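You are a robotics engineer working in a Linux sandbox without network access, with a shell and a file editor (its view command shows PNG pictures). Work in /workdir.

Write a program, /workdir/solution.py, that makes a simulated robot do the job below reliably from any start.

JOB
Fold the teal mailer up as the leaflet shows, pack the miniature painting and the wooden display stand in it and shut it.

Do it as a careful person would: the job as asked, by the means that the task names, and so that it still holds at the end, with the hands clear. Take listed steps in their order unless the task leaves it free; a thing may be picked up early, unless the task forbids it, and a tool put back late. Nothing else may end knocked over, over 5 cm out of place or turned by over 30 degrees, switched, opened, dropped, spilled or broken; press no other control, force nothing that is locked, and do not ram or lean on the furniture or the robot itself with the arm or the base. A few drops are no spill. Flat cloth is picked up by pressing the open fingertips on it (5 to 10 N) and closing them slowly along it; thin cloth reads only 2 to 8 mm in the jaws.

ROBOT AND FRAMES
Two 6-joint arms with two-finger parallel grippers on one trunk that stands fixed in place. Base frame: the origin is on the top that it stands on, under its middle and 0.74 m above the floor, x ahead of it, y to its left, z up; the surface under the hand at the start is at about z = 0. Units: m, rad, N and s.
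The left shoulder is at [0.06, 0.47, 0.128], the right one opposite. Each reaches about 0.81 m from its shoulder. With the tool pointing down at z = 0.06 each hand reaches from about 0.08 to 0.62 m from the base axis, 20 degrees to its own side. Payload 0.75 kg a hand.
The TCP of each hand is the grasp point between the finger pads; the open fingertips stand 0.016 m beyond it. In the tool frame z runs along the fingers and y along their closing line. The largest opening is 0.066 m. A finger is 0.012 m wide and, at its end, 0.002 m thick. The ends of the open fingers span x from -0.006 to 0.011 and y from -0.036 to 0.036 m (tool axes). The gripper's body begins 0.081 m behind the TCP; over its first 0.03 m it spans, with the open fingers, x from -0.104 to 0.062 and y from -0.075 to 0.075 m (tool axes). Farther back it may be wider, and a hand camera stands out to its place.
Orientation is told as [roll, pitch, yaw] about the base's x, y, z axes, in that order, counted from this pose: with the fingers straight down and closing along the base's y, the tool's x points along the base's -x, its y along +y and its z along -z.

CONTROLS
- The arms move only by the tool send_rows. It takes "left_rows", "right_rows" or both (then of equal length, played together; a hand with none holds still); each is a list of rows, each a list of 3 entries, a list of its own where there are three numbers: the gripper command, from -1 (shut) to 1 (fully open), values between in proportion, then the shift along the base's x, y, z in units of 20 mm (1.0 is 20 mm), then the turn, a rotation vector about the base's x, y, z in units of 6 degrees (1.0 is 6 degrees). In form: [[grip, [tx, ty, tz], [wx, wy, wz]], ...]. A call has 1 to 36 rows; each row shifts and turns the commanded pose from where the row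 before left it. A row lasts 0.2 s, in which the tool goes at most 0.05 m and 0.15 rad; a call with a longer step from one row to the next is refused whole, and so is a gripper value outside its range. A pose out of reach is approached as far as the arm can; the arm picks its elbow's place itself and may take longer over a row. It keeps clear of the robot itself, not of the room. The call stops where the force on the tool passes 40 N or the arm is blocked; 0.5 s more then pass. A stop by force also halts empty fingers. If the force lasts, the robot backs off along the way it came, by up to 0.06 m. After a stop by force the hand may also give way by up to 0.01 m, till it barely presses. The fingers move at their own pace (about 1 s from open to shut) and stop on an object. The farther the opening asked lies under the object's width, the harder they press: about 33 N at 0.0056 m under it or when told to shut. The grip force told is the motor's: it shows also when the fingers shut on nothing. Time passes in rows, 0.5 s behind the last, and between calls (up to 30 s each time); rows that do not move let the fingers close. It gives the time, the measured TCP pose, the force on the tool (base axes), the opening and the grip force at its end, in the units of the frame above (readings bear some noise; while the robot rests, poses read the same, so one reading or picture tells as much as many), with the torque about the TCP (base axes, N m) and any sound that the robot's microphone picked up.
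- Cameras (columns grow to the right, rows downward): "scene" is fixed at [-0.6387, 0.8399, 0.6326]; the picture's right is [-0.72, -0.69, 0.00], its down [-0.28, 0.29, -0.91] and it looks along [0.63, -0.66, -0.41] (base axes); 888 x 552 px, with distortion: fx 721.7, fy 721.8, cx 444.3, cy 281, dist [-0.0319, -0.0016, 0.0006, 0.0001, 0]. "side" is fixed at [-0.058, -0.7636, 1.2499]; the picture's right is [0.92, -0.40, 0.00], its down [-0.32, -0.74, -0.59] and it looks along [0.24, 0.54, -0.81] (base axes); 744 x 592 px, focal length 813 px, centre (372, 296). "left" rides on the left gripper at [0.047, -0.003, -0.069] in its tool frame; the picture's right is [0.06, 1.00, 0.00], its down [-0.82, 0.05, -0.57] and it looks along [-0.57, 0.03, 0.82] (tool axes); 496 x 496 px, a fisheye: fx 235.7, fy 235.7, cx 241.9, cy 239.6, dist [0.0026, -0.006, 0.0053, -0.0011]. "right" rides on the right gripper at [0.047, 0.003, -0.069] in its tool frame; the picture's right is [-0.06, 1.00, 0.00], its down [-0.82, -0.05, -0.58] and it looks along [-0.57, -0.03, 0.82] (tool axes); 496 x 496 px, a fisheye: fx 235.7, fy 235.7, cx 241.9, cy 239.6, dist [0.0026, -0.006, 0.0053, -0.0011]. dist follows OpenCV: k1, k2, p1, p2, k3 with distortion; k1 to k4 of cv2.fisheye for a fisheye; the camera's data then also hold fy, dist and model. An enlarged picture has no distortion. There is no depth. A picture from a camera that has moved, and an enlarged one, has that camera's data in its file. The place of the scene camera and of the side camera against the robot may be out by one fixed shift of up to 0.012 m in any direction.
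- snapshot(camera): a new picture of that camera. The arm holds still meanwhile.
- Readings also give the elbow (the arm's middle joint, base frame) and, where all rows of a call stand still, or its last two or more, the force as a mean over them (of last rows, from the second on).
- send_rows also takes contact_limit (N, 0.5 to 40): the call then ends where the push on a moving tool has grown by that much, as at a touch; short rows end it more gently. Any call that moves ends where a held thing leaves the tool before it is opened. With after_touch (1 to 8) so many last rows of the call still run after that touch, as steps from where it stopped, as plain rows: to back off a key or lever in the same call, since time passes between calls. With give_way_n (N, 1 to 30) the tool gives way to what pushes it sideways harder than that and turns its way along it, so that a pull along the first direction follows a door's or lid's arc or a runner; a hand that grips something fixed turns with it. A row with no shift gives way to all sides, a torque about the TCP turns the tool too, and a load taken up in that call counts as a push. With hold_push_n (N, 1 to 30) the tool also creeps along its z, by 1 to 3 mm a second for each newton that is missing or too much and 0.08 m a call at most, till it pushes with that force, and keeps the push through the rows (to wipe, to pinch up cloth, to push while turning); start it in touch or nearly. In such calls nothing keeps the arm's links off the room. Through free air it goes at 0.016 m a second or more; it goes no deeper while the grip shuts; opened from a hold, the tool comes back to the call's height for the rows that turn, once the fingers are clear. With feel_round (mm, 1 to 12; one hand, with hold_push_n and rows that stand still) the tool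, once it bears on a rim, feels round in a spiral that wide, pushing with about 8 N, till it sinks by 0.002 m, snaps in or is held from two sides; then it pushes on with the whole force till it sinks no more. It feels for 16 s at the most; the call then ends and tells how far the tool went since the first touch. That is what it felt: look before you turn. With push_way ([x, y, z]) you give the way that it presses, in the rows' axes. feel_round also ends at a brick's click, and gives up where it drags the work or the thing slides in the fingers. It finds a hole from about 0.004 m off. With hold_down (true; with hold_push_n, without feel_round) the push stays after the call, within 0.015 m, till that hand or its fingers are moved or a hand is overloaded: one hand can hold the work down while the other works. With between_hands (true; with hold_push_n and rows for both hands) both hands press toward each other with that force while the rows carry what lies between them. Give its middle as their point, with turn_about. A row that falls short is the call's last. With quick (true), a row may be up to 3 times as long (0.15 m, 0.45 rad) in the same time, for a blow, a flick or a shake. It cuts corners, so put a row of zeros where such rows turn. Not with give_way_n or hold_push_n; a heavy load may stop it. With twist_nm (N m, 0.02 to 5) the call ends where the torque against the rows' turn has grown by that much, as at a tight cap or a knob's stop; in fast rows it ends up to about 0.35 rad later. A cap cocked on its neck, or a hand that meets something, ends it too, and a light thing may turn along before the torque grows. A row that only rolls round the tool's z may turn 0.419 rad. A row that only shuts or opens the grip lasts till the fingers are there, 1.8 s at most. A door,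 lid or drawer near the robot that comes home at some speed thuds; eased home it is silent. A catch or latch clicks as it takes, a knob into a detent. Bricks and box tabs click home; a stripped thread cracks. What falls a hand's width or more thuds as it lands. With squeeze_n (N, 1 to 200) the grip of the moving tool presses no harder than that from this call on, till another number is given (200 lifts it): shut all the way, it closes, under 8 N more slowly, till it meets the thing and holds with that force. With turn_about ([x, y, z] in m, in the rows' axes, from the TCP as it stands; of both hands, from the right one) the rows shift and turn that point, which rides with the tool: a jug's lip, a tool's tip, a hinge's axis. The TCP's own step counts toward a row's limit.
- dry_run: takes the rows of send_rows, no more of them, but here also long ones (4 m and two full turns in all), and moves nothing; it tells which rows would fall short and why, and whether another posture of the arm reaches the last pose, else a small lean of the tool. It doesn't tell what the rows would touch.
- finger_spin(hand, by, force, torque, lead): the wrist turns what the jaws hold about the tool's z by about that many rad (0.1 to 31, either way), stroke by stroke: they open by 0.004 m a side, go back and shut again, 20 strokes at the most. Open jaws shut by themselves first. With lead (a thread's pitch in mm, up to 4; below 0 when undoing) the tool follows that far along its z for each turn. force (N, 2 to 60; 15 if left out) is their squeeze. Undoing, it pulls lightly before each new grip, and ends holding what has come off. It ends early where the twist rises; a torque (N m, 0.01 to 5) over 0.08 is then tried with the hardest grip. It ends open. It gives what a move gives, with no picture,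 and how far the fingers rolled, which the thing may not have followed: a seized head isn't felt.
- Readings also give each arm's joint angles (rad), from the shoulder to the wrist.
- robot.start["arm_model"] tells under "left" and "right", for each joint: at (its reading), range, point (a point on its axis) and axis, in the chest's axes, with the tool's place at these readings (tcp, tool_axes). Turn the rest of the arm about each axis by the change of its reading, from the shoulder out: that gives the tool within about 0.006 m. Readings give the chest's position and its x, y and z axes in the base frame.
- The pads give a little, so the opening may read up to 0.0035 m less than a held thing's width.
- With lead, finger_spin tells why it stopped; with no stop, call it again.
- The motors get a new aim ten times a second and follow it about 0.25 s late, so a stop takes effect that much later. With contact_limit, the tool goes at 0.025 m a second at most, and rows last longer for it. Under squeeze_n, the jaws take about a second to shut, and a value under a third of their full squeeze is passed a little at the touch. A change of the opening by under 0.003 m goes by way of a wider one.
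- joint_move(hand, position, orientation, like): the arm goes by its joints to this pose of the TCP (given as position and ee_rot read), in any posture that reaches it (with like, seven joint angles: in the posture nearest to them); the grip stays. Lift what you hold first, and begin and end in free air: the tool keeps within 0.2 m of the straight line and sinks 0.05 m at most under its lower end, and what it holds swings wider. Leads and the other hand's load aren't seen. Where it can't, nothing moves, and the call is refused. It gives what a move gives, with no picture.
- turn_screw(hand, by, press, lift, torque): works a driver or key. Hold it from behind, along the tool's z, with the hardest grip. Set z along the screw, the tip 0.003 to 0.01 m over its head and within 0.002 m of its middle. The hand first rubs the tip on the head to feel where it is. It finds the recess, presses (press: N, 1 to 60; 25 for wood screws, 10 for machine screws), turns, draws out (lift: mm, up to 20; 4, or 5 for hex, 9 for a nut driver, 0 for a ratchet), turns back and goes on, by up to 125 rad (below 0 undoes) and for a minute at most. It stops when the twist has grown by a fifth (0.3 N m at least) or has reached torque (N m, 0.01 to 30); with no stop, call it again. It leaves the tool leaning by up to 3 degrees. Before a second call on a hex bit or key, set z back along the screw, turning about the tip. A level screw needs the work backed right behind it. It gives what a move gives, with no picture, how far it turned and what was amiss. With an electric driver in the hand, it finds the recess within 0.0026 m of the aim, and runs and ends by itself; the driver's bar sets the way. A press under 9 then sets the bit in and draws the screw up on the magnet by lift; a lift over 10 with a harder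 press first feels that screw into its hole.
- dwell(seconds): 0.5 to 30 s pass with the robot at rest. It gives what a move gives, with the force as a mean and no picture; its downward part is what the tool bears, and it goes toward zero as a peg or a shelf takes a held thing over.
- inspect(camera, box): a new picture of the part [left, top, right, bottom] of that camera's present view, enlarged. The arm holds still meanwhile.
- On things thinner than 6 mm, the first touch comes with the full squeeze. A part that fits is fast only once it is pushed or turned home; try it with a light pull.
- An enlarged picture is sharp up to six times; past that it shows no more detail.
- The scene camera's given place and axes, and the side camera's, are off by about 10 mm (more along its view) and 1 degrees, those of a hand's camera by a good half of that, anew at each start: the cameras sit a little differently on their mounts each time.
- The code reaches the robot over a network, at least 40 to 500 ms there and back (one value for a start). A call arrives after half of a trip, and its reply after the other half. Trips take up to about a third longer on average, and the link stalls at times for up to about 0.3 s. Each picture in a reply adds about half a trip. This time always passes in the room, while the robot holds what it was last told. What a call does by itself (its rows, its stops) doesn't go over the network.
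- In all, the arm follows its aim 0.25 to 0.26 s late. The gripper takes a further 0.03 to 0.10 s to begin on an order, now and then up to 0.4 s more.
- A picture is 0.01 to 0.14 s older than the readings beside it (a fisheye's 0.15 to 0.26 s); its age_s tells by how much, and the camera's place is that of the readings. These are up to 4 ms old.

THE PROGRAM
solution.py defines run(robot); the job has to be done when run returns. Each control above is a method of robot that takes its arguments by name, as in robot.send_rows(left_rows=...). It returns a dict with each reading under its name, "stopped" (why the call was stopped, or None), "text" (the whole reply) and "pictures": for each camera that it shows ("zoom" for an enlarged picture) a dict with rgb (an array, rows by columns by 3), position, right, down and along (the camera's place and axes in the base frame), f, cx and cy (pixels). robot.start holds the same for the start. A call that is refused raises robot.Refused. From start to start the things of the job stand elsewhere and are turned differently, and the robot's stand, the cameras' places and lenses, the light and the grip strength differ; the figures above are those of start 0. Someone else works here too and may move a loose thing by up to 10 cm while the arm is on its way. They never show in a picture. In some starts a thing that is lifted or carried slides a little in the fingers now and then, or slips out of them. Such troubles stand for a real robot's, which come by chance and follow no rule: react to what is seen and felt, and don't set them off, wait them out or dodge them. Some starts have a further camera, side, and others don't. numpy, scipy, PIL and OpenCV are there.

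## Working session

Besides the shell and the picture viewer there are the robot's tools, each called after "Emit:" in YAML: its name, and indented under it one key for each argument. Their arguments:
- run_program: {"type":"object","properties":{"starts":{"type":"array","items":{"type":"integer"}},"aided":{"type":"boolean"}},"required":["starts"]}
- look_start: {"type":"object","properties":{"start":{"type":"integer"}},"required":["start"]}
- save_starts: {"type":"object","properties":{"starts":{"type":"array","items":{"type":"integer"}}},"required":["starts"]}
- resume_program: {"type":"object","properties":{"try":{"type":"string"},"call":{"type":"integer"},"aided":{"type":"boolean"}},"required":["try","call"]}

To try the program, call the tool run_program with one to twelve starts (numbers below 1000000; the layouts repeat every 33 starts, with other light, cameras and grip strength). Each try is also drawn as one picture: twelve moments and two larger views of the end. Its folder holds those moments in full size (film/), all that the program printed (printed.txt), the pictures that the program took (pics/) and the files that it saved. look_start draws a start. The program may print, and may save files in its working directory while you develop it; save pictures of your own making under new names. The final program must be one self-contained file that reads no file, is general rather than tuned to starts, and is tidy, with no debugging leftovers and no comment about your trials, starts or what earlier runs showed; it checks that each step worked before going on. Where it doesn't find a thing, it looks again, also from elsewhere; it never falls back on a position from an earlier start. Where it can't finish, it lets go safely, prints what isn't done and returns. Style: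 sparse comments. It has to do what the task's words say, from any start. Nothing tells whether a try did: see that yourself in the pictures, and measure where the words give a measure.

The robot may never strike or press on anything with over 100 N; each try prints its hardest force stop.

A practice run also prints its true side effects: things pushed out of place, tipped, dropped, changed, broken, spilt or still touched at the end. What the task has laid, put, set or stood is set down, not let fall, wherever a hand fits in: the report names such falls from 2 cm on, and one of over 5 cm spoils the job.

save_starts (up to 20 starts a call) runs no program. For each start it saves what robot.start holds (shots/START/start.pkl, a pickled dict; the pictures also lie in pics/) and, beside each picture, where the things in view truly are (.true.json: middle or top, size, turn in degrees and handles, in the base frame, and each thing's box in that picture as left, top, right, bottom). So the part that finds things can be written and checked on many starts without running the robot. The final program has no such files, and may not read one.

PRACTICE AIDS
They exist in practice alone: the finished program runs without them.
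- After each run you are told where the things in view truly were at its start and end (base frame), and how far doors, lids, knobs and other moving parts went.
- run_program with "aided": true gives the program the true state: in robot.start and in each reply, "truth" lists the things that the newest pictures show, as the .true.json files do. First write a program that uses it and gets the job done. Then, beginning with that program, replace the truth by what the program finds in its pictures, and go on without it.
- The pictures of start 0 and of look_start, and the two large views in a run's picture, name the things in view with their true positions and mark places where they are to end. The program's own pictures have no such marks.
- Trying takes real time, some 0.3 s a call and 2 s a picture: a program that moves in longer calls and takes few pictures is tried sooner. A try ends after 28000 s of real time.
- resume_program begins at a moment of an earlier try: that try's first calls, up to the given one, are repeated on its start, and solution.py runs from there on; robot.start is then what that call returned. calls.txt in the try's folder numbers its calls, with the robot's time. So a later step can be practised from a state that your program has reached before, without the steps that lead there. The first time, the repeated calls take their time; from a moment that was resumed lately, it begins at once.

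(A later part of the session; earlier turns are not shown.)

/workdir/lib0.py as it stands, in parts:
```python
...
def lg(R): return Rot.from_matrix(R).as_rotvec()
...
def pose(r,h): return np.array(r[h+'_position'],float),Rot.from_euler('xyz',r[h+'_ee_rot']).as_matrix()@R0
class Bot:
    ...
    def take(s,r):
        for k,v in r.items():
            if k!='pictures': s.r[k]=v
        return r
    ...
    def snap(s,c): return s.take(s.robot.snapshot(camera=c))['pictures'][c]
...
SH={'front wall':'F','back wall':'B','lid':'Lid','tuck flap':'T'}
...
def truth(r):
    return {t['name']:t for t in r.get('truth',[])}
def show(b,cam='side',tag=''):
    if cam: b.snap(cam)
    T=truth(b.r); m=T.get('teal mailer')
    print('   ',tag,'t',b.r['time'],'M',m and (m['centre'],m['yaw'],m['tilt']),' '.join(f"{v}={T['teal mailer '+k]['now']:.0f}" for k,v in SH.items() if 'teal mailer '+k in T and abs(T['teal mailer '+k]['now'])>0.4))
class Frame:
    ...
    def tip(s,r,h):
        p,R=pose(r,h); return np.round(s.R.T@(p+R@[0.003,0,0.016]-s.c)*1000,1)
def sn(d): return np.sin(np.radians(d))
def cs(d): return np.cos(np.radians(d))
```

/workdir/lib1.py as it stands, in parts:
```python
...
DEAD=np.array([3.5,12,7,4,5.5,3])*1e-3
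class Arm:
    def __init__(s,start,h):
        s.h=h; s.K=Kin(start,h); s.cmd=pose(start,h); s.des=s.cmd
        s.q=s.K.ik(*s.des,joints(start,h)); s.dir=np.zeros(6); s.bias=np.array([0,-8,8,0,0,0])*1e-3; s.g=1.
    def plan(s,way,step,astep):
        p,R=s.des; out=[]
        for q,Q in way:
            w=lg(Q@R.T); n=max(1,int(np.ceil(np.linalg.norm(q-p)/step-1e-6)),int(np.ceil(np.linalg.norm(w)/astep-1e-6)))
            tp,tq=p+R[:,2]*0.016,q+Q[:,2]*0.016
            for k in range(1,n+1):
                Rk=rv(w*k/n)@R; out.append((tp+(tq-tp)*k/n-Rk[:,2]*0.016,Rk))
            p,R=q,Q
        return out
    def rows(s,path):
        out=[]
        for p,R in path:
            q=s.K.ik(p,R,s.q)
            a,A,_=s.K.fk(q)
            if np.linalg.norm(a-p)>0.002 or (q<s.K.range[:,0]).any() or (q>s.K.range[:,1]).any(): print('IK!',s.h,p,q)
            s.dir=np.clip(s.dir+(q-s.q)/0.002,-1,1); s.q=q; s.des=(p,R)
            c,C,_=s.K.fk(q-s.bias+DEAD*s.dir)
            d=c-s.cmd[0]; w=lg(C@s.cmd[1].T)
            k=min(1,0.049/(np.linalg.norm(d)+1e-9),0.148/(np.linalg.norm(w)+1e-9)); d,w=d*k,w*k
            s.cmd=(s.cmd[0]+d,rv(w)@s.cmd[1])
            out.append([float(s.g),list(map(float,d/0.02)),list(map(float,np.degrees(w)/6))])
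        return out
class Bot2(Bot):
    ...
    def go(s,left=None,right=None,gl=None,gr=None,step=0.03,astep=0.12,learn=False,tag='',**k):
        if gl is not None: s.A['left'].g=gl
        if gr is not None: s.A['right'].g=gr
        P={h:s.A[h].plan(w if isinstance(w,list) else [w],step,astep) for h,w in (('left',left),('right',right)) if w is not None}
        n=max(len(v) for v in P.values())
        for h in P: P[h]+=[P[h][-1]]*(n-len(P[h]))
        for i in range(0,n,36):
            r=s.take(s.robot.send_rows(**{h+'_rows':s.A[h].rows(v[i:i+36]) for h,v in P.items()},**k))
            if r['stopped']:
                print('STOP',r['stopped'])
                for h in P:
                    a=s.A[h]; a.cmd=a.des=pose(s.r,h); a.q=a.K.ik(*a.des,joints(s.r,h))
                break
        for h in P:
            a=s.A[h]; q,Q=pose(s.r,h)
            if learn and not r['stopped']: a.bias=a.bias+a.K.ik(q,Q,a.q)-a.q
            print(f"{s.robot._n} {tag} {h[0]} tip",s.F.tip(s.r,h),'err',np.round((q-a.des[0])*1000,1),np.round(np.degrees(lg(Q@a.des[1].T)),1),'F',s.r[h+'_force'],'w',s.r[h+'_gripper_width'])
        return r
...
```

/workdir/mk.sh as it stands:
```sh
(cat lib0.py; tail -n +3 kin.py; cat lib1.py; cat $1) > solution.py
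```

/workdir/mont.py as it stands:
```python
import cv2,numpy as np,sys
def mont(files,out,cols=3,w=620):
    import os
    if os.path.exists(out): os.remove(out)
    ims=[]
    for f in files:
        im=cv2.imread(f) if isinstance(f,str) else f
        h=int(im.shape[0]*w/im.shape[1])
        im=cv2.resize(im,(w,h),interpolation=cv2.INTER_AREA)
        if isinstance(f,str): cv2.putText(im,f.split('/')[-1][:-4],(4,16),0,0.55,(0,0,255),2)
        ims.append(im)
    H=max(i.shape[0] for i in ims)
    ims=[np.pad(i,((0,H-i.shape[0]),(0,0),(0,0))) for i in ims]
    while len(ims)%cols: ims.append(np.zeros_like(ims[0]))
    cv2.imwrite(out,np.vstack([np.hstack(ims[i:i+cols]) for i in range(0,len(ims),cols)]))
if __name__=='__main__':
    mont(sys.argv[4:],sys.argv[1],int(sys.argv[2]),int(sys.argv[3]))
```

```bash
cd /workdir; cat $(ls -d runs/* | tail -1)/log.txt
```

```text
2  l tip [-22.   62.6  16.5] err [-2.3  2.2 -3.5] [ 0.5 -0.2  0.1] F [0.0, 0.5, 1.2] w 0.0
2  r tip [ -93.3 -146.4   36. ] err [-1.2 -0.9  1.8] [ 0.1 -0.2  0. ] F [-0.4, 0.9, 2.2] w 0.066
3  l tip [-21.1  58.9   1.7] err [-1.  -1.1  6.7] [-0.3 -0.3  0. ] F [-1.7, 6.2, 20.7] w 0.0
3  r tip [ -92.1 -146.1   12.6] err [-0.1 -0.4  0.4] [-0.3 -0.  -0.3] F [0.7, 1.6, 2.8] w 0.066
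4  r tip [ -91.8 -141.1   10.4] err [  1.5 -10.1  -2.7] [-1.3  0.9 -0.7] F [-3.8, -25.4, 19.8] w 0.066
5  r tip [ -91.8 -123.5   44.3] err [ 0.2 -0.3  0.6] [-0.2 -0.1  0. ] F [0.1, 0.6, -3.3] w 0.066
    held 30 t 8.6 M ([0.217, 0.042, 0.002], -85.0, 0) 
8  r tip [ -90.2 -139.2   55.3] err [1.7 0.6 2.1] [ 0.  -0.2  0. ] F [0.2, 3.8, -1.0] w 0.066
    free t 9.8 M ([0.217, 0.042, 0.002], -85.0, 0) 
11  r tip [ -92.2 -120.7   17.5] err [-0.1 -1.1 -1.7] [-0.2 -0.  -0.3] F [-0.7, -4.4, -0.4] w 0.066
     t 12.2 M ([0.217, 0.042, 0.002], -85.0, 0) 
14  r tip [ -91.6 -108.3   45.9] err [ 0.4 -0.4 -0.2] [-0. -0.  0.] F [-0.3, 0.3, -3.6] w 0.066
    held 45 t 14.5 M ([0.217, 0.042, 0.002], -85.0, 0) 
17  r tip [ -91.1 -119.7   23.8] err [ 0.9 -0.9 -1.5] [-0.4 -0.  -0.5] F [-0.3, 0.7, 1.7] w 0.066
    free t 16.9 M ([0.217, 0.042, 0.002], -85.0, 0) 
    later t 20.7 M ([0.217, 0.042, 0.002], -85.0, 0) 
20  r tip [-91.7 -93.1  54.5] err [ 0.4 -1.1 -2.8] [-0.3  0.2 -0.3] F [-0.6, -3.8, -0.3] w 0.066
    held 70 t 23.8 M ([0.217, 0.042, 0.002], -85.0, 0) 
23  r tip [ -90.5 -119.2   24.1] err [ 1.5 -0.4 -1.3] [-0.1  0.  -0.5] F [0.3, 0.5, 2.1] w 0.066
    free t 27.2 M ([0.217, 0.042, 0.002], -85.0, 0) 
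    later t 30.9 M ([0.217, 0.042, 0.002], -85.0, 0) 
26  r tip [-92.5 -76.9  56.6] err [-0.5 -0.3 -4. ] [-0.4 -0.1 -0.1] F [-1.3, -3.5, -0.2] w 0.066
    held 90 t 34.8 M ([0.217, 0.041, 0.002], -85.0, 0) 
29  r tip [ -91.5 -112.3   40.3] err [0.4 0.3 0.5] [ 0.2 -0.  -0.7] F [0.7, 2.7, 0.7] w 0.066
    free t 38.2 M ([0.217, 0.041, 0.002], -85.0, 0) 
    later t 42.0 M ([0.217, 0.041, 0.002], -85.0, 0) 
32  r tip [-92.4 -62.1  54. ] err [-0.4 -0.9 -4.5] [-0.4 -0.2 -0.1] F [-0.5, -4.1, -0.3] w 0.066
    held 110 t 45.9 M ([0.217, 0.041, 0.002], -85.0, 0) 
35  r tip [ -91.8 -101.6   50.7] err [ 0.1  0.5 -0.7] [-0.1  0.2 -0.4] F [1.4, 4.7, -1.5] w 0.066
    free t 49.3 M ([0.218, 0.041, 0.002], -85.0, 0) 
    later t 53.0 M ([0.218, 0.041, 0.002], -85.0, 0) 
38  r tip [-91.8 -47.4  46.7] err [ 0.2 -0.1 -4.7] [-0.2 -0.1 -0.4] F [-0.2, -3.5, 0.7] w 0.066
    held 130 t 56.9 M ([0.218, 0.041, 0.002], -85.0, 0) 
41  r tip [-91.  -87.   57.2] err [ 0.8  1.3 -1.4] [ 0.1 -0.2 -0.3] F [1.2, 4.4, -0.9] w 0.066
    free t 60.3 M ([0.218, 0.041, 0.002], -85.0, 0) 
    later t 64.1 M ([0.218, 0.041, 0.002], -85.0, 0) 
44  r tip [-91.1 -37.   34.8] err [ 0.9 -0.2 -5.1] [-0.3  0.1 -0.4] F [0.2, -4.5, -0.1] w 0.066
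    held 150 t 67.9 M ([0.218, 0.041, 0.002], -85.0, 0) 
47  r tip [-90.5 -71.9  57.9] err [ 1.4  1.  -2.8] [-0.2  0.1 -0.4] F [0.8, 4.6, -0.8] w 0.066
    free t 71.4 M ([0.218, 0.041, 0.002], -85.0, 0) 
    later t 75.1 M ([0.218, 0.041, 0.002], -85.0, 0) 
    later t 90.7 M ([0.218, 0.041, 0.002], -85.0, 0) 
```

```bash
cd /workdir; ls runs/011_start23/pics | grep png | head -12| tr '\n' ' '; python3 mont.py pics/m.png 3 496 $(ls runs/011_start23/pics/*right.png | sed -n 2,4p)
```

```text
000_left.png 000_right.png 000_scene.png 000_side.png 006_side.png 007_right.png 009_side.png 010_right.png 013_side.png 014_right.png 016_side.png 017_right.png 
```

View /workdir/pics/m.png

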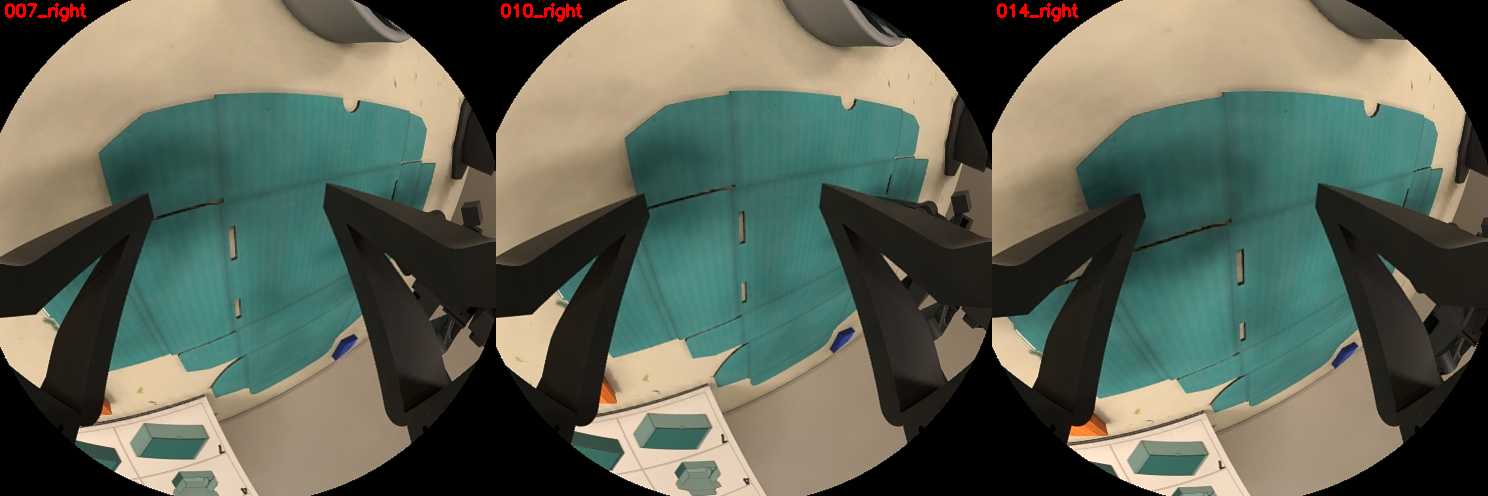

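```bash
cd /workdir; cat > e1.py <<'E'
def main(robot):
    b=Bot2(robot); F=b.F=Frame(robot.start)
    z=(0,sn(25),-cs(25)); u=-92
    T=lambda p,z=z: F.T(p,z,yo=-33.5)
    b.go(left=[F.T((-80,70,120)),F.T((-80,70,20))],right=[T((u,-174,120)),T((u,-174,20))],gl=-1,gr=1,learn=True)
    b.go(left=F.T((-80,70,-4)),right=T((u,-174,0)),step=0.008)
    def look():
        b.take(robot.inspect(camera='right',box=[100,140,200,240])); show(b,None)
    for p in [(-174,-2),(-174,-4),(-174,-2),(-172,-2),(-170,-2),(-168,-2),(-166,-2),(-164,-1),(-164,1),(-164,3),(-163,6),(-163,10),(-162,15),(-160,22),(-157,30)]:
        b.go(right=T((u,*p)),step=0.002,tag=str(p)); look()
E
sh mk.sh e1.py
```

```text
(no output)
```

Emit:
run_program:
  starts: [23]
  aided: true

```text
start 23: the program ran to its end; ended at 22 s after 32 calls; force stops 0; side effects: mailer front is still touched; picture: runs/012_start23/film.png
truly, at the start (base frame, m): teal mailer middle [0.217, 0.042, 0.002], turned -84.0 degrees; miniature painting middle [0.35, 0.441, 0.008], turned 47.0 degrees; teal mailer inside top [0.221, 0.042, 0.003], turned -84.0 degrees; wooden display stand middle [0.066, -0.298, 0.008], turned -8.0 degrees; teal mailer right back ear middle [0.326, -0.083, 0.002], turned to 0.0 degrees (shut 90.0, open 0.0); teal mailer right lid wing middle [0.423, -0.059, 0.002], turned to 0.0 degrees (shut 90.0, open 0.0); teal mailer right outer wall middle [0.23, -0.098, 0.002], turned to 0.0 degrees (shut 90.0, open 0.0); teal mailer right wall top middle [0.233, -0.132, 0.002], turned to 0.0 degrees (shut 90.0, open 0.0); teal mailer back wall middle [0.314, 0.051, 0.002], turned to -0.0 degrees (shut 90.0, open 0.0); teal mailer right inner wall middle [0.237, -0.166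, 0.002], turned to 0.0 degrees (shut 90.0, open 0.0); orange colour block middle [0.338, -0.24, 0.008], turned -7.0 degrees; teal mailer lid middle [0.41, 0.06, 0.002], turned to -0.0 degrees (shut 90.0, open 0.0); teal mailer right front ear middle [0.133, -0.102, 0.002], turned to -0.0 degrees (shut 90.0, open 0.0); teal mailer left back ear middle [0.3, 0.185, 0.002], turned to 0.0 degrees (shut 90.0, open 0.0); teal mailer tuck flap middle [0.503, 0.069, 0.002], turned to -0.0 degrees (shut 90.0, open 0.0); teal mailer left outer wall middle [0.203, 0.181, 0.002], turned to 0.0 degrees (shut 90.0, open 0.0)
truly, at the end (base frame, m): teal mailer middle [0.217, 0.041, 0.002], turned -84.0 degrees; miniature painting middle [0.35, 0.441, 0.008], turned 47.0 degrees; teal mailer inside top [0.221, 0.041, 0.003], turned -84.0 degrees; wooden display stand middle [0.066, -0.298, 0.008], turned -8.0 degrees; teal mailer right front ear middle [0.134, -0.103, 0.002], turned to 0.0 degrees (shut 90.0, open 0.0); teal mailer left front ear middle [0.108, 0.166, 0.002], turned to 0.0 degrees (shut 90.0, open 0.0); teal mailer front wall middle [0.12, 0.032, 0.002], turned to 0.0 degrees (shut 90.0, open 0.0); teal mailer left outer wall middle [0.203, 0.18, 0.002], turned to 0.0 degrees (shut 90.0, open 0.0); teal mailer right outer wall middle [0.23, -0.098, 0.002], turned to 0.0 degrees (shut 90.0, open 0.0); teal mailer right wall top middle [0.234, -0.133, 0.002], turned to -0.0 degrees (shut 90.0, open 0.0); teal mailer left wall top middle [0.2, 0.215, 0.002], turned to -0.0 degrees (shut 90.0, open 0.0); teal mailer right inner wall middle [0.237, -0.167, 0.002], turned to -0.0 degrees (shut 90.0, open 0.0); teal mailer left inner wall middle [0.197, 0.249, 0.002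], turned to -0.0 degrees (shut 90.0, open 0.0); teal mailer left back ear middle [0.3, 0.185, 0.002], turned to 0.0 degrees (shut 90.0, open 0.0); teal mailer back wall middle [0.315, 0.05, 0.002], turned to -0.0 degrees (shut 90.0, open 0.0); teal mailer right back ear middle [0.326, -0.084, 0.002], turned to 0.0 degrees (shut 90.0, open 0.0)
truly, parts that move: teal mailer right back ear turns from 90 (shut) to 0 (open) degrees: 0 at the start, 0 to 0 on the way, 0 at the end; teal mailer right lid wing turns from 90 (shut) to 0 (open) degrees: 0 at the start, 0 to 0 on the way, 0 at the end; teal mailer right outer wall turns from 90 (shut) to 0 (open) degrees: 0 at the start, 0 to 0 on the way, 0 at the end; teal mailer right wall top turns from 90 (shut) to 0 (open) degrees: 0 at the start, 0 to 0 on the way, -0 at the end; teal mailer back wall turns from 90 (shut) to 0 (open) degrees: -0 at the start, -0 to -0 on the way, -0 at the end; teal mailer right inner wall turns from 90 (shut) to 0 (open) degrees: 0 at the start, 0 to 0 on the way, -0 at the end; teal mailer lid turns from 90 (shut) to 0 (open) degrees: -0 at the start, -0 to -0 on the way, -0 at the end; teal mailer right front ear turns from 90 (shut) to 0 (open) degrees: -0 at the start, -0 to 10.8 on the way, 0 at the end
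```

```bash
cd /workdir; D=$(ls -d runs/* | tail -1); cat $D/log.txt | cut -c1-130;  python3 mont.py pics/m.png 5 300 $D/pics/*zoom.png
```

```text
2  l tip [-81.8  73.6  17.7] err [-2.3  3.2 -2.3] [ 0.5 -0.5 -0.2] F [-0.2, 0.5, 1.2] w 0.0
2  r tip [ -93.  -144.1   36.4] err [-1.  -0.6  2.2] [ 0.  -0.1 -0.2] F [-0.4, 0.9, 2.3] w 0.066
3  l tip [-80.5  69.2   1.6] err [-0.4 -0.8  5.6] [-0.1 -0.   0.2] F [-0.9, 7.0, 21.5] w 0.0
3  r tip [ -92.7 -144.2   14.1] err [-0.7 -0.6 -0.1] [ 0.1 -0.1  0. ] F [0.6, 1.4, 2.7] w 0.066
4 (-174, -2) r tip [ -93.3 -144.4   12. ] err [-1.2 -0.9 -0.2] [ 0.1 -0.1 -0.1] F [0.6, 1.4, 2.0] w 0.066
     t 5.4 M ([0.217, 0.041, 0.002], -84.0, 0) 
6 (-174, -4) r tip [ -93.2 -144.2   11.2] err [-1.1 -0.7  1. ] [ 0.1 -0.1  0. ] F [0.2, -3.4, 8.5] w 0.066
     t 6.4 M ([0.217, 0.041, 0.002], -84.0, 0) 
8 (-174, -2) r tip [ -93.2 -145.5   12.5] err [-1.  -1.9  0.3] [-0.1 -0.   0.3] F [0.9, 1.4, -3.7] w 0.066
     t 7.6 M ([0.217, 0.041, 0.002], -84.0, 0) 
10 (-172, -2) r tip [ -93.1 -144.8   11.3] err [-0.7 -3.2 -0.9] [-0.2  0.2  0.1] F [-1.4, -3.3, 1.1] w 0.066
     t 8.6 M ([0.217, 0.041, 0.002], -84.0, 0) 
12 (-170, -2) r tip [ -92.4 -142.9   10.9] err [-0.1 -3.2 -1.2] [-0.5 -0.2 -0.1] F [-0.8, -6.3, 2.0] w 0.066
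     t 9.6 M ([0.217, 0.041, 0.002], -84.0, 0) 
14 (-168, -2) r tip [ -92.2 -142.6   10.7] err [ 0.3 -4.8 -1.4] [-0.6 -0.1 -0.2] F [-1.9, -11.6, 8.0] w 0.066
     t 10.6 M ([0.217, 0.041, 0.002], -84.0, 0) 
16 (-166, -2) r tip [ -92.1 -142.4   10.7] err [ 0.6 -6.6 -1.4] [-0.8  0.2 -0.2] F [-1.3, -16.8, 12.4] w 0.066
     t 11.6 M ([0.217, 0.041, 0.002], -84.0, 0) 
18 (-164, -1) r tip [ -91.8 -142.4   10.5] err [ 1.1 -8.4 -2.6] [-1.2  0.4 -0.3] F [-1.8, -20.8, 15.3] w 0.066
     t 12.8 M ([0.217, 0.041, 0.002], -84.0, 0) 
20 (-164, 1) r tip [ -91.9 -142.5   10.5] err [ 1.1 -8.5 -4.6] [-1.4  0.5 -0.4] F [0.0, -9.0, -2.7] w 0.066
     t 13.8 M ([0.217, 0.041, 0.002], -84.0, 0) 
22 (-164, 3) r tip [ -91.8 -142.5   11.1] err [ 1.2 -8.4 -6. ] [-1.6  0.4 -0.2] F [-0.8, -7.8, -3.4] w 0.066
     t 14.8 M ([0.217, 0.041, 0.002], -84.0, 0) rfe=1
24 (-163, 6) r tip [ -91.6 -142.4   13. ] err [ 1.5 -9.3 -7. ] [-1.7  0.3 -0.1] F [-0.2, -10.3, -3.9] w 0.066
     t 15.9 M ([0.217, 0.041, 0.002], -84.0, 0) rfe=2
26 (-163, 10) r tip [ -91.9 -142.4   17.5] err [ 1.2 -9.3 -6.5] [-1.7  0.3 -0.1] F [-1.2, -10.1, -3.4] w 0.066
     t 17.1 M ([0.217, 0.041, 0.002], -84.0, 0) rfe=7
28 (-162, 15) r tip [ -90.8 -141.7   21.8] err [ 2.2 -9.5 -7.2] [-1.8  0.3 -0.3] F [0.2, -11.5, -2.8] w 0.066
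     t 18.5 M ([0.217, 0.041, 0.002], -84.0, 0) rfe=11
30 (-160, 22) r tip [ -92.3 -129.9   36.8] err [-0.3 -0.2  0.6] [-0.1 -0.1  0.1] F [0.2, 0.7, -2.8] w 0.066
     t 20.1 M ([0.217, 0.041, 0.002], -84.0, 0) 
32 (-157, 30) r tip [ -92.1 -127.    44.4] err [-0.1 -0.3  0.2] [-0.1 -0.1  0. ] F [0.0, 0.1, -3.5] w 0.066
     t 21.9 M ([0.217, 0.041, 0.002], -84.0, 0) 
```

View /workdir/pics/m.png

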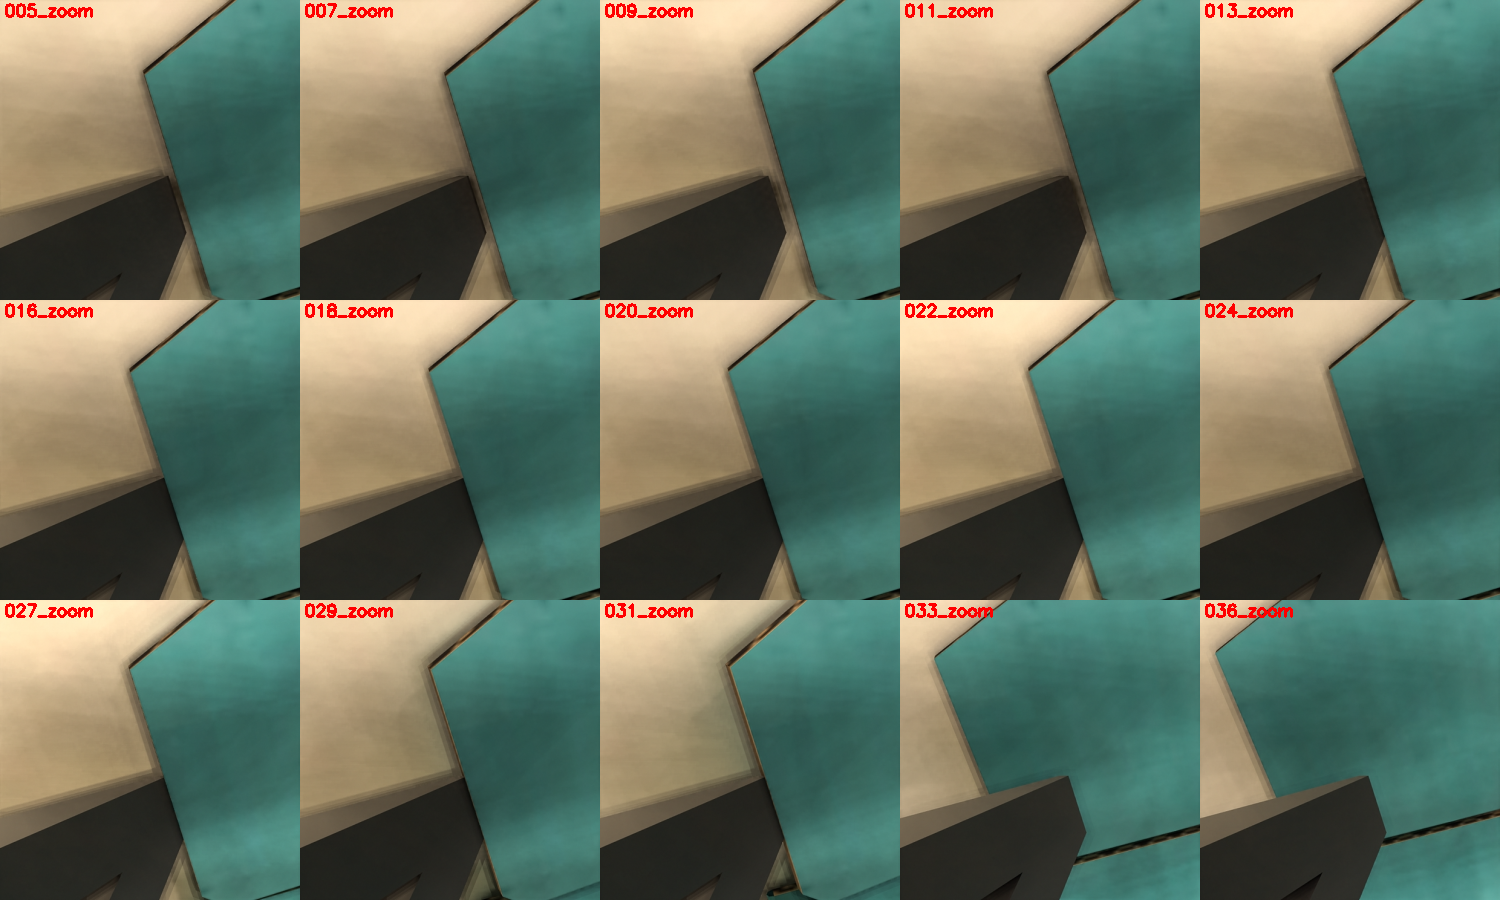

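```bash
cd /workdir; python3 - <<'E'
import re
s=open('lib1.py').read()
s=s.replace("""            print(f"{s.robot._n} {tag} {h[0]} tip",s.F.tip(s.r,h),'err',np.round((q-a.des[0])*1000,1),np.round(np.degrees(lg(Q@a.des[1].T)),1),'F',s.r[h+'_force'],'w',s.r[h+'_gripper_width'])""",
"""            print(f"{s.robot._n} {tag} {h[0]} e",np.round(s.F.R.T@(q-a.des[0])*1000,1),'F',np.round(s.F.R.T@s.r[h+'_force']).astype(int),'w',round(s.r[h+'_gripper_width']*1000),ang(s.r))""")
s=s.replace("class Arm:","""def ang(r):
    T=truth(r); m=T.get('teal mailer')
    return (f"M{round(m['centre'][0]*1000)},{round(m['centre'][1]*1000)},{round(m['centre'][2]*1000)},{m['yaw']+90:.0f},t{m['tilt']} " if m else '')+' '.join(f"{v}={T['teal mailer '+k]['now']:.1f}" for k,v in SH.items() if 'teal mailer '+k in T and abs(T['teal mailer '+k]['now'])>0.4)
class Arm:""")
open('lib1.py','w').write(s)
E
cat > e1.py <<'E'
def main(robot):
    b=Bot2(robot); F=b.F=Frame(robot.start)
    z=(0,sn(25),-cs(25)); u=-92
    T=lambda p,z=z: F.T(p,z,yo=-33.5)
    b.go(left=[F.T((-80,70,120)),F.T((-80,70,20))],right=[T((u,-174,120)),T((u,-174,20))],gl=-1,gr=1,learn=True)
    b.go(left=F.T((-80,70,-4)),right=T((u,-174,0)),step=0.008)
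    b.snap('right')
    def mv(*ps,step=0.002): b.go(right=[T((u,*p)) for p in ps],step=step,tag=str(np.round(ps[-1])))
    mv((-174,-2.5)); mv((-167,-1)); mv((-167,4)); mv((-167,8)); mv((-167,11)); mv((-170,9)); mv((-173,7)); mv((-176,6)); mv((-180,6))
    b.take(robot.dwell(seconds=3)); print(ang(b.r))
    mv((-178,-2)); mv((-170,-1)); mv((-166,0)); mv((-164,4))
    for a in range(10,50,5): mv((-107-58*cs(a),3+58*sn(a)))
E
sh mk.sh e1.py; cat > last.sh <<'E'
D=$(ls -d runs/* | tail -1); cut -c1-${1:-150} $D/log.txt; tail -n 8 $D/printed.txt
E
```

```text
(no output)
```

Emit:
run_program:
  starts: [23]
  aided: true

```text
start 23: the program ran to its end; ended at 34 s after 25 calls; force stops 0; side effects: mailer front is still touched; picture: runs/013_start23/film.png
truly, at the start (base frame, m): teal mailer middle [0.217, 0.042, 0.002], turned -84.0 degrees; miniature painting middle [0.35, 0.441, 0.008], turned 47.0 degrees; teal mailer inside top [0.221, 0.042, 0.003], turned -84.0 degrees; wooden display stand middle [0.066, -0.298, 0.008], turned -8.0 degrees; teal mailer right back ear middle [0.326, -0.083, 0.002], turned to 0.0 degrees (shut 90.0, open 0.0); teal mailer right lid wing middle [0.423, -0.059, 0.002], turned to 0.0 degrees (shut 90.0, open 0.0); teal mailer right outer wall middle [0.23, -0.098, 0.002], turned to 0.0 degrees (shut 90.0, open 0.0); teal mailer right wall top middle [0.233, -0.132, 0.002], turned to 0.0 degrees (shut 90.0, open 0.0); teal mailer back wall middle [0.314, 0.051, 0.002], turned to -0.0 degrees (shut 90.0, open 0.0); teal mailer right inner wall middle [0.237, -0.166, 0.002], turned to 0.0 degrees (shut 90.0, open 0.0); orange colour block middle [0.338, -0.24, 0.008], turned -7.0 degrees; teal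 mailer lid middle [0.41, 0.06, 0.002], turned to -0.0 degrees (shut 90.0, open 0.0); teal mailer right front ear middle [0.133, -0.102, 0.002], turned to -0.0 degrees (shut 90.0, open 0.0); teal mailer left back ear middle [0.3, 0.185, 0.002], turned to 0.0 degrees (shut 90.0, open 0.0); teal mailer tuck flap middle [0.503, 0.069, 0.002], turned to -0.0 degrees (shut 90.0, open 0.0); teal mailer left outer wall middle [0.203, 0.181, 0.002], turned to 0.0 degrees (shut 90.0, open 0.0)
truly, at the end (base frame, m): teal mailer middle [0.217, 0.041, 0.002], turned -84.0 degrees; miniature painting middle [0.35, 0.441, 0.008], turned 47.0 degrees; teal mailer inside top [0.221, 0.041, 0.003], turned -84.0 degrees; wooden display stand middle [0.066, -0.298, 0.008], turned -8.0 degrees; teal mailer left front ear middle [0.108, 0.166, 0.002], turned to 0.0 degrees (shut 90.0, open 0.0); teal mailer front wall middle [0.12, 0.031, 0.002], turned to 0.0 degrees (shut 90.0, open 0.0); teal mailer right front ear middle [0.134, -0.103, 0.002], turned to 0.0 degrees (shut 90.0, open 0.0); teal mailer left outer wall middle [0.203, 0.18, 0.002], turned to 0.0 degrees (shut 90.0, open 0.0); teal mailer right outer wall middle [0.23, -0.099, 0.002], turned to 0.0 degrees (shut 90.0, open 0.0); teal mailer right wall top middle [0.234, -0.133, 0.002], turned to -0.0 degrees (shut 90.0, open 0.0); teal mailer left wall top middle [0.2, 0.215, 0.002], turned to -0.0 degrees (shut 90.0, open 0.0); teal mailer right inner wall middle [0.237, -0.167, 0.002], turned to -0.0 degrees (shut 90.0, open 0.0); teal mailer left inner wall middle [0.197, 0.249, 0.002], turned to -0.0 degrees (shut 90.0, open 0.0); teal mailer left back ear middle [0.3, 0.184, 0.002], turned to -0.0 degrees (shut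 90.0, open 0.0); teal mailer back wall middle [0.315, 0.05, 0.002], turned to -0.0 degrees (shut 90.0, open 0.0); teal mailer right back ear middle [0.326, -0.084, 0.002], turned to -0.0 degrees (shut 90.0, open 0.0)
truly, parts that move: teal mailer right back ear turns from 90 (shut) to 0 (open) degrees: 0 at the start, 0 to 0 on the way, -0 at the end; teal mailer right lid wing turns from 90 (shut) to 0 (open) degrees: 0 at the start, 0 to 0 on the way, 0 at the end; teal mailer right outer wall turns from 90 (shut) to 0 (open) degrees: 0 at the start, 0 to 0 on the way, 0 at the end; teal mailer right wall top turns from 90 (shut) to 0 (open) degrees: 0 at the start, 0 to 0 on the way, -0 at the end; teal mailer back wall turns from 90 (shut) to 0 (open) degrees: -0 at the start, -0 to -0 on the way, -0 at the end; teal mailer right inner wall turns from 90 (shut) to 0 (open) degrees: 0 at the start, 0 to 0 on the way, -0 at the end; teal mailer lid turns from 90 (shut) to 0 (open) degrees: -0 at the start, -0 to -0 on the way, -0 at the end; teal mailer right front ear turns from 90 (shut) to 0 (open) degrees: -0 at the start, -0 to 8 on the way, 0 at the end
```

```bash
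cd /workdir; sh last.sh
```

```text
2  l e [-1.6  2.8 -2.2] F [0 0 1] w 0 M217,42,2,6,t0 
2  r e [-0.8 -0.8  1.7] F [0 1 2] w 66 M217,42,2,6,t0 
3  l e [-0.7 -0.3  5.6] F [ 0  7 22] w 0 M217,41,2,6,t0 
3  r e [-1.  -0.3  0.1] F [1 2 3] w 66 M217,41,2,6,t0 
5 [-174.   -2.] r e [-1.1 -0.1  0.1] F [0 1 2] w 66 M217,41,2,6,t0 
6 [-167   -1] r e [-0.6 -5.4 -2.5] F [ -2 -12   7] w 66 M217,41,2,6,t0 
7 [-167    4] r e [-0.7 -5.3 -3.9] F [ 0 -7 -3] w 66 M217,41,2,6,t0 rfe=3.6
8 [-167    8] r e [-0.7 -4.9 -2.9] F [ 0 -7 -4] w 66 M217,41,2,6,t0 rfe=8.0
9 [-167   11] r e [-1.1  0.1  0.6] F [ 0 -1 -3] w 66 M217,41,2,6,t0 
10 [-170    9] r e [1.1 0.4 1.5] F [2 3 0] w 66 M217,41,2,6,t0 
11 [-173    7] r e [0.8 0.  2.4] F [ 3  4 -2] w 66 M217,41,2,6,t0 
12 [-176    6] r e [1.1 0.4 1.8] F [ 2  4 -1] w 66 M217,41,2,6,t0 
13 [-180    6] r e [0.9 0.3 2.3] F [ 2  4 -1] w 66 M217,41,2,6,t0 
M217,41,2,6,t0 
15 [-178   -2] r e [ 0.3 -1.3  0.4] F [0 0 3] w 66 M217,41,2,6,t0 
16 [-170   -1] r e [-0.3 -3.2 -2.2] F [-2 -5  0] w 66 M217,41,2,6,t0 
17 [-166    0] r e [-0.2 -6.8 -3.6] F [ -3 -12   3] w 66 M217,41,2,6,t0 
18 [-164    4] r e [ 0.6 -8.6 -5.9] F [-1 -8 -4] w 66 M217,41,2,6,t0 rfe=1.7
19 [-164.   13.] r e [-1.7 -1.1  0.2] F [ 0  0 -2] w 66 M217,41,2,6,t0 
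20 [-163.   18.] r e [-0.4 -0.9  1.1] F [ 0 -1 -4] w 66 M217,41,2,6,t0 
21 [-162.   23.] r e [-0.4 -0.4  0.9] F [ 0  0 -4] w 66 M217,41,2,6,t0 
22 [-160.   28.] r e [-0.1 -0.2  0.2] F [ 0  0 -4] w 66 M217,41,2,6,t0 
23 [-157.   32.] r e [ 0.1 -0.2  0.3] F [-1  0 -3] w 66 M217,41,2,6,t0 
24 [-155.   36.] r e [-0.2 -0.2  0.3] F [ 1  0 -3] w 66 M217,41,2,6,t0 
25 [-151.   40.] r e [ 0.7 -0.   0.7] F [ 0  0 -4] w 66 M217,41,2,6,t0 
26 [-148.   44.] r e [ 0.2 -0.3  1.2] F [ 0 -2 -2] w 66 M217,41,2,6,t0 
```

```bash
cd /workdir; cat > e1.py <<'E'
def main(robot):
    b=Bot2(robot); F=b.F=Frame(robot.start)
    u=-92
    b.go(left=[F.T((-80,70,120)),F.T((-80,70,20))],gl=-1,learn=True)
    b.go(left=F.T((-80,70,-4)),step=0.008)
    for tilt,comp,step in [(25,3,0.003),(25,6,0.01),(8,6,0.003),(45,5,0.003),(60,4,0.003),(60,10,0.003)]:
        print('==',tilt,comp,step)
        z=(0,sn(tilt),-cs(tilt))
        T=lambda p: F.T(p,z,yo=-33.5)
        def mv(*ps,step=0.002,**k): b.go(right=[T((u,*p)) for p in ps],step=step,tag=str(np.round(ps[-1])),**k)
        mv((-180,50),(-180,12),step=0.03,learn=True); b.snap('right')
        mv((-180,-6),step=0.003)
        p,R=pose(b.r,'right'); z0=(p+R@[0.003,-0.0335,0.016])[2]*1000
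        print('z0',z0)
        mv((-180,z0+3),(-180,z0+1.5)); mv((-171+comp,z0+1.5)); b.take(robot.inspect(camera='right',box=[100,140,200,240]))
        arc=lambda a:(-107-(64-comp)*cs(a),z0+1.5+0.5*comp+(64-comp)*sn(a))
        mv(arc(0),arc(5),step=step);mv(arc(10),arc(15),step=step);mv(arc(20),arc(25),step=step); b.snap('right')
        mv((-185,28))
        if truth(b.r)['teal mailer right front ear']['now']>3: break
E
sh mk.sh e1.py
```

```text
(no output)
```

Emit:
run_program:
  starts: [23]
  aided: true

```text
start 23: the program ran to its end; ended at 50 s after 35 calls; force stops 0; side effects: mailer front is still touched; picture: runs/014_start23/film.png
truly, at the start (base frame, m): teal mailer middle [0.217, 0.042, 0.002], turned -84.0 degrees; miniature painting middle [0.35, 0.441, 0.008], turned 47.0 degrees; teal mailer inside top [0.221, 0.042, 0.003], turned -84.0 degrees; wooden display stand middle [0.066, -0.298, 0.008], turned -8.0 degrees; teal mailer right back ear middle [0.326, -0.083, 0.002], turned to 0.0 degrees (shut 90.0, open 0.0); teal mailer right lid wing middle [0.423, -0.059, 0.002], turned to 0.0 degrees (shut 90.0, open 0.0); teal mailer right outer wall middle [0.23, -0.098, 0.002], turned to 0.0 degrees (shut 90.0, open 0.0); teal mailer right wall top middle [0.233, -0.132, 0.002], turned to 0.0 degrees (shut 90.0, open 0.0); teal mailer back wall middle [0.314, 0.051, 0.002], turned to -0.0 degrees (shut 90.0, open 0.0); teal mailer right inner wall middle [0.237, -0.166, 0.002], turned to 0.0 degrees (shut 90.0, open 0.0); orange colour block middle [0.338, -0.24, 0.008], turned -7.0 degrees; teal mailer lid middle [0.41, 0.06, 0.002], turned to -0.0 degrees (shut 90.0, open 0.0); teal mailer right front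 ear middle [0.133, -0.102, 0.002], turned to -0.0 degrees (shut 90.0, open 0.0); teal mailer left back ear middle [0.3, 0.185, 0.002], turned to 0.0 degrees (shut 90.0, open 0.0); teal mailer tuck flap middle [0.503, 0.069, 0.002], turned to -0.0 degrees (shut 90.0, open 0.0); teal mailer left outer wall middle [0.203, 0.181, 0.002], turned to 0.0 degrees (shut 90.0, open 0.0)
truly, at the end (base frame, m): teal mailer middle [0.217, 0.04, 0.002], turned -84.0 degrees; miniature painting middle [0.35, 0.441, 0.008], turned 47.0 degrees; teal mailer inside top [0.221, 0.04, 0.003], turned -84.0 degrees; wooden display stand middle [0.066, -0.298, 0.008], turned -8.0 degrees; teal mailer right front ear middle [0.134, -0.103, 0.005], turned to 6.9 degrees (shut 90.0, open 0.0); teal mailer left front ear middle [0.108, 0.165, 0.002], turned to 0.0 degrees (shut 90.0, open 0.0); teal mailer front wall middle [0.12, 0.03, 0.002], turned to 0.0 degrees (shut 90.0, open 0.0); teal mailer right outer wall middle [0.231, -0.099, 0.002], turned to 0.0 degrees (shut 90.0, open 0.0); teal mailer left outer wall middle [0.204, 0.179, 0.002], turned to 0.0 degrees (shut 90.0, open 0.0); teal mailer right wall top middle [0.234, -0.134, 0.002], turned to -0.0 degrees (shut 90.0, open 0.0); teal mailer right inner wall middle [0.238, -0.168, 0.002], turned to -0.0 degrees (shut 90.0, open 0.0); teal mailer left wall top middle [0.2, 0.214, 0.002], turned to -0.0 degrees (shut 90.0, open 0.0); teal mailer left inner wall middle [0.197, 0.248, 0.002], turned to -0.0 degrees (shut 90.0, open 0.0); teal mailer left back ear middle [0.3, 0.184, 0.002], turned to -0.0 degrees (shut 90.0, open 0.0); teal mailer back wall middle [0.315, 0.05, 0.002], turned to -0.1 degrees (shut 90.0, open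 0.0); teal mailer right back ear middle [0.327, -0.085, 0.002], turned to -0.0 degrees (shut 90.0, open 0.0)
truly, parts that move: teal mailer right back ear turns from 90 (shut) to 0 (open) degrees: 0 at the start, 0 to 0 on the way, -0 at the end; teal mailer right lid wing turns from 90 (shut) to 0 (open) degrees: 0 at the start, 0 to 0 on the way, 0 at the end; teal mailer right outer wall turns from 90 (shut) to 0 (open) degrees: 0 at the start, 0 to 0.1 on the way, 0 at the end; teal mailer right wall top turns from 90 (shut) to 0 (open) degrees: 0 at the start, 0 to 0 on the way, -0 at the end; teal mailer back wall turns from 90 (shut) to 0 (open) degrees: -0 at the start, -0.1 to -0 on the way, -0.1 at the end; teal mailer right inner wall turns from 90 (shut) to 0 (open) degrees: 0 at the start, 0 to 0 on the way, -0 at the end; teal mailer lid turns from 90 (shut) to 0 (open) degrees: -0 at the start, -0 to -0 on the way, -0 at the end; teal mailer right front ear turns from 90 (shut) to 0 (open) degrees: -0 at the start, -0.1 to 24.1 on the way, 6.9 at the end
```

```bash
cd /workdir; sh last.sh
```

```text
2  l e [-1.8  3.  -2.4] F [0 1 1] w 0 M217,42,2,6,t0 
3  l e [-0.1 -1.2  5.8] F [-1  6 21] w 0 M217,41,2,6,t0 
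== 25 3 0.003
4 [-180   12] r e [-1.5 -0.3  2.2] F [1 1 1] w 66 M217,41,2,6,t0 
6 [-180   -6] r e [-0.6 -0.6  3.1] F [-2 -9 21] w 66 M217,40,2,6,t0 
z0 -3.003121190434013
7 [-180.   -2.] r e [-1.2 -0.2 -0.1] F [ 0 -1  1] w 66 M217,40,2,6,t0 
8 [-168.   -2.] r e [ 1.  -5.8 -1.6] F [ -3 -11   8] w 66 M217,40,2,6,t0 
10 [-168.    5.] r e [-0.3 -5.7 -3.8] F [ 0 -7 -3] w 66 M217,40,2,6,t0 rfe=3.2
11 [-166.   16.] r e [ 0.4 -0.8  0.5] F [ 0  0 -3] w 66 M217,40,2,6,t0 rfe=0.9
12 [-162.   26.] r e [ 0.2 -0.2  0.3] F [ 0  0 -3] w 66 M217,40,2,6,t0 rfe=0.9
14 [-185   28] r e [ 0.  -0.3  1.5] F [ 2  5 -1] w 66 M217,40,2,6,t0 rfe=0.9
== 25 6 0.01
15 [-180   12] r e [-0.5 -1.8 -0.8] F [1 0 2] w 66 M217,40,2,6,t0 rfe=0.9
17 [-180   -6] r e [0.3 0.1 3.1] F [-1 -6 17] w 66 M217,40,2,6,t0 rfe=0.9
z0 -2.9858718886405407
18 [-180.   -1.] r e [0.5 1.7 1.1] F [-1 -2  1] w 66 M217,40,2,6,t0 rfe=0.9
19 [-165.   -1.] r e [ 2.2 -8.8 -2.1] F [ -4 -21  14] w 66 M217,40,2,6,t0 
21 [-165.    7.] r e [ 2.  -9.  -4.8] F [ 0 -9 -4] w 66 M217,40,2,6,t0 rfe=5.0
22 [-163.   17.] r e [-0.1 -0.2  1.2] F [ 0  0 -2] w 66 M217,40,2,6,t0 
23 [-160.   26.] r e [0.8 1.1 1. ] F [ 0  0 -3] w 66 M217,40,2,6,t0 
25 [-185   28] r e [0.7 1.8 3.6] F [ 2  4 -2] w 66 M217,40,2,6,t0 
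== 8 6 0.003
26 [-180   12] r e [-0.9  0.8  0.6] F [1 0 1] w 66 M217,40,2,6,t0 
28 [-180   -6] r e [-1.   0.4  4.3] F [-3 -7 23] w 66 M217,40,2,6,t0 
z0 -1.8725908892609464
29 [-180.   -0.] r e [0.7 2.7 1. ] F [0 0 1] w 66 M217,40,2,6,t0 
30 [-165.   -0.] r e [  1.2 -10.5  -2.3] F [ -5 -20  13] w 66 M217,40,2,6,t0 
32 [-165.    8.] r e [  1.2 -10.4  -7.9] F [ -2 -11  -3] w 66 M217,40,2,6,t0 rfe=2.6
33 [-163.   18.] r e [  1.6 -11.   -6.8] F [ -2 -13  -1] w 66 M217,40,2,6,t0 rfe=12.6
34 [-160.   27.] r e [  1.9 -10.9  -4.7] F [ -2 -14   1] w 66 M217,40,2,6,t0 rfe=24.0
36 [-185   28] r e [2.  1.4 1.2] F [ 1  4 -1] w 66 M217,40,2,6,t0 rfe=6.9
```

```bash
cd /workdir; cat > e1.py <<'E'
def main(robot):
    b=Bot2(robot); F=b.F=Frame(robot.start)
    u=-92
    b.go(left=[F.T((-80,70,120)),F.T((-80,70,20))],gl=-1,learn=True)
    b.go(left=F.T((-80,70,-4)),step=0.008)
    tilt,comp,step=6,3,0.004
    z=(0,sn(tilt),-cs(tilt))
    T=lambda p: F.T(p,z,yo=-33.5)
    def mv(*ps,step=0.002,**k): b.go(right=[T((u,*p)) for p in ps],step=step,tag=str(np.round(ps[-1])),**k)
    mv((-180,50),(-180,12),step=0.03,learn=True); b.snap('right')
    mv((-180,-5),step=0.003)
    p,R=pose(b.r,'right'); z0=(p+R@[0.003,-0.0335,0.016])[2]*1000
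    mv((-180,z0+3),(-180,z0+1.5)); mv((-171+comp,z0+1.5))
    arc=lambda a:(-107-(64-comp)*cs(a),z0+1.5+0.5*comp+(64-comp)*sn(a))
    mv(arc(0),arc(5),arc(10),arc(15),arc(20),step=step); mv(arc(25),arc(30),step=step); mv(arc(35),arc(40),step=step); mv(arc(45),arc(50),step=step)
    mv((-170,55),(-185,30),step=0.01)
    z=(0,sn(30),-cs(30))
    mv((-185,6),(-160,6),step=0.01)
    arc=lambda a:(-107-45*cs(a)-2*sn(a),45*sn(a)-2*cs(a))
    a0=20
    for a in [70,90,110,130,150]:
        mv(*[arc(t) for t in np.arange(a0,a+1,10)],step=0.01); b.snap('right')
        a0=max(20,a-50)
        mv(*[arc(t) for t in np.arange(a,a0-1,-10)],step=0.01)
        b.take(robot.dwell(seconds=3)); print(ang(b.r))
    b.take(robot.dwell(seconds=20)); print(ang(b.r))
E
sh mk.sh e1.py
```

```text
(no output)
```

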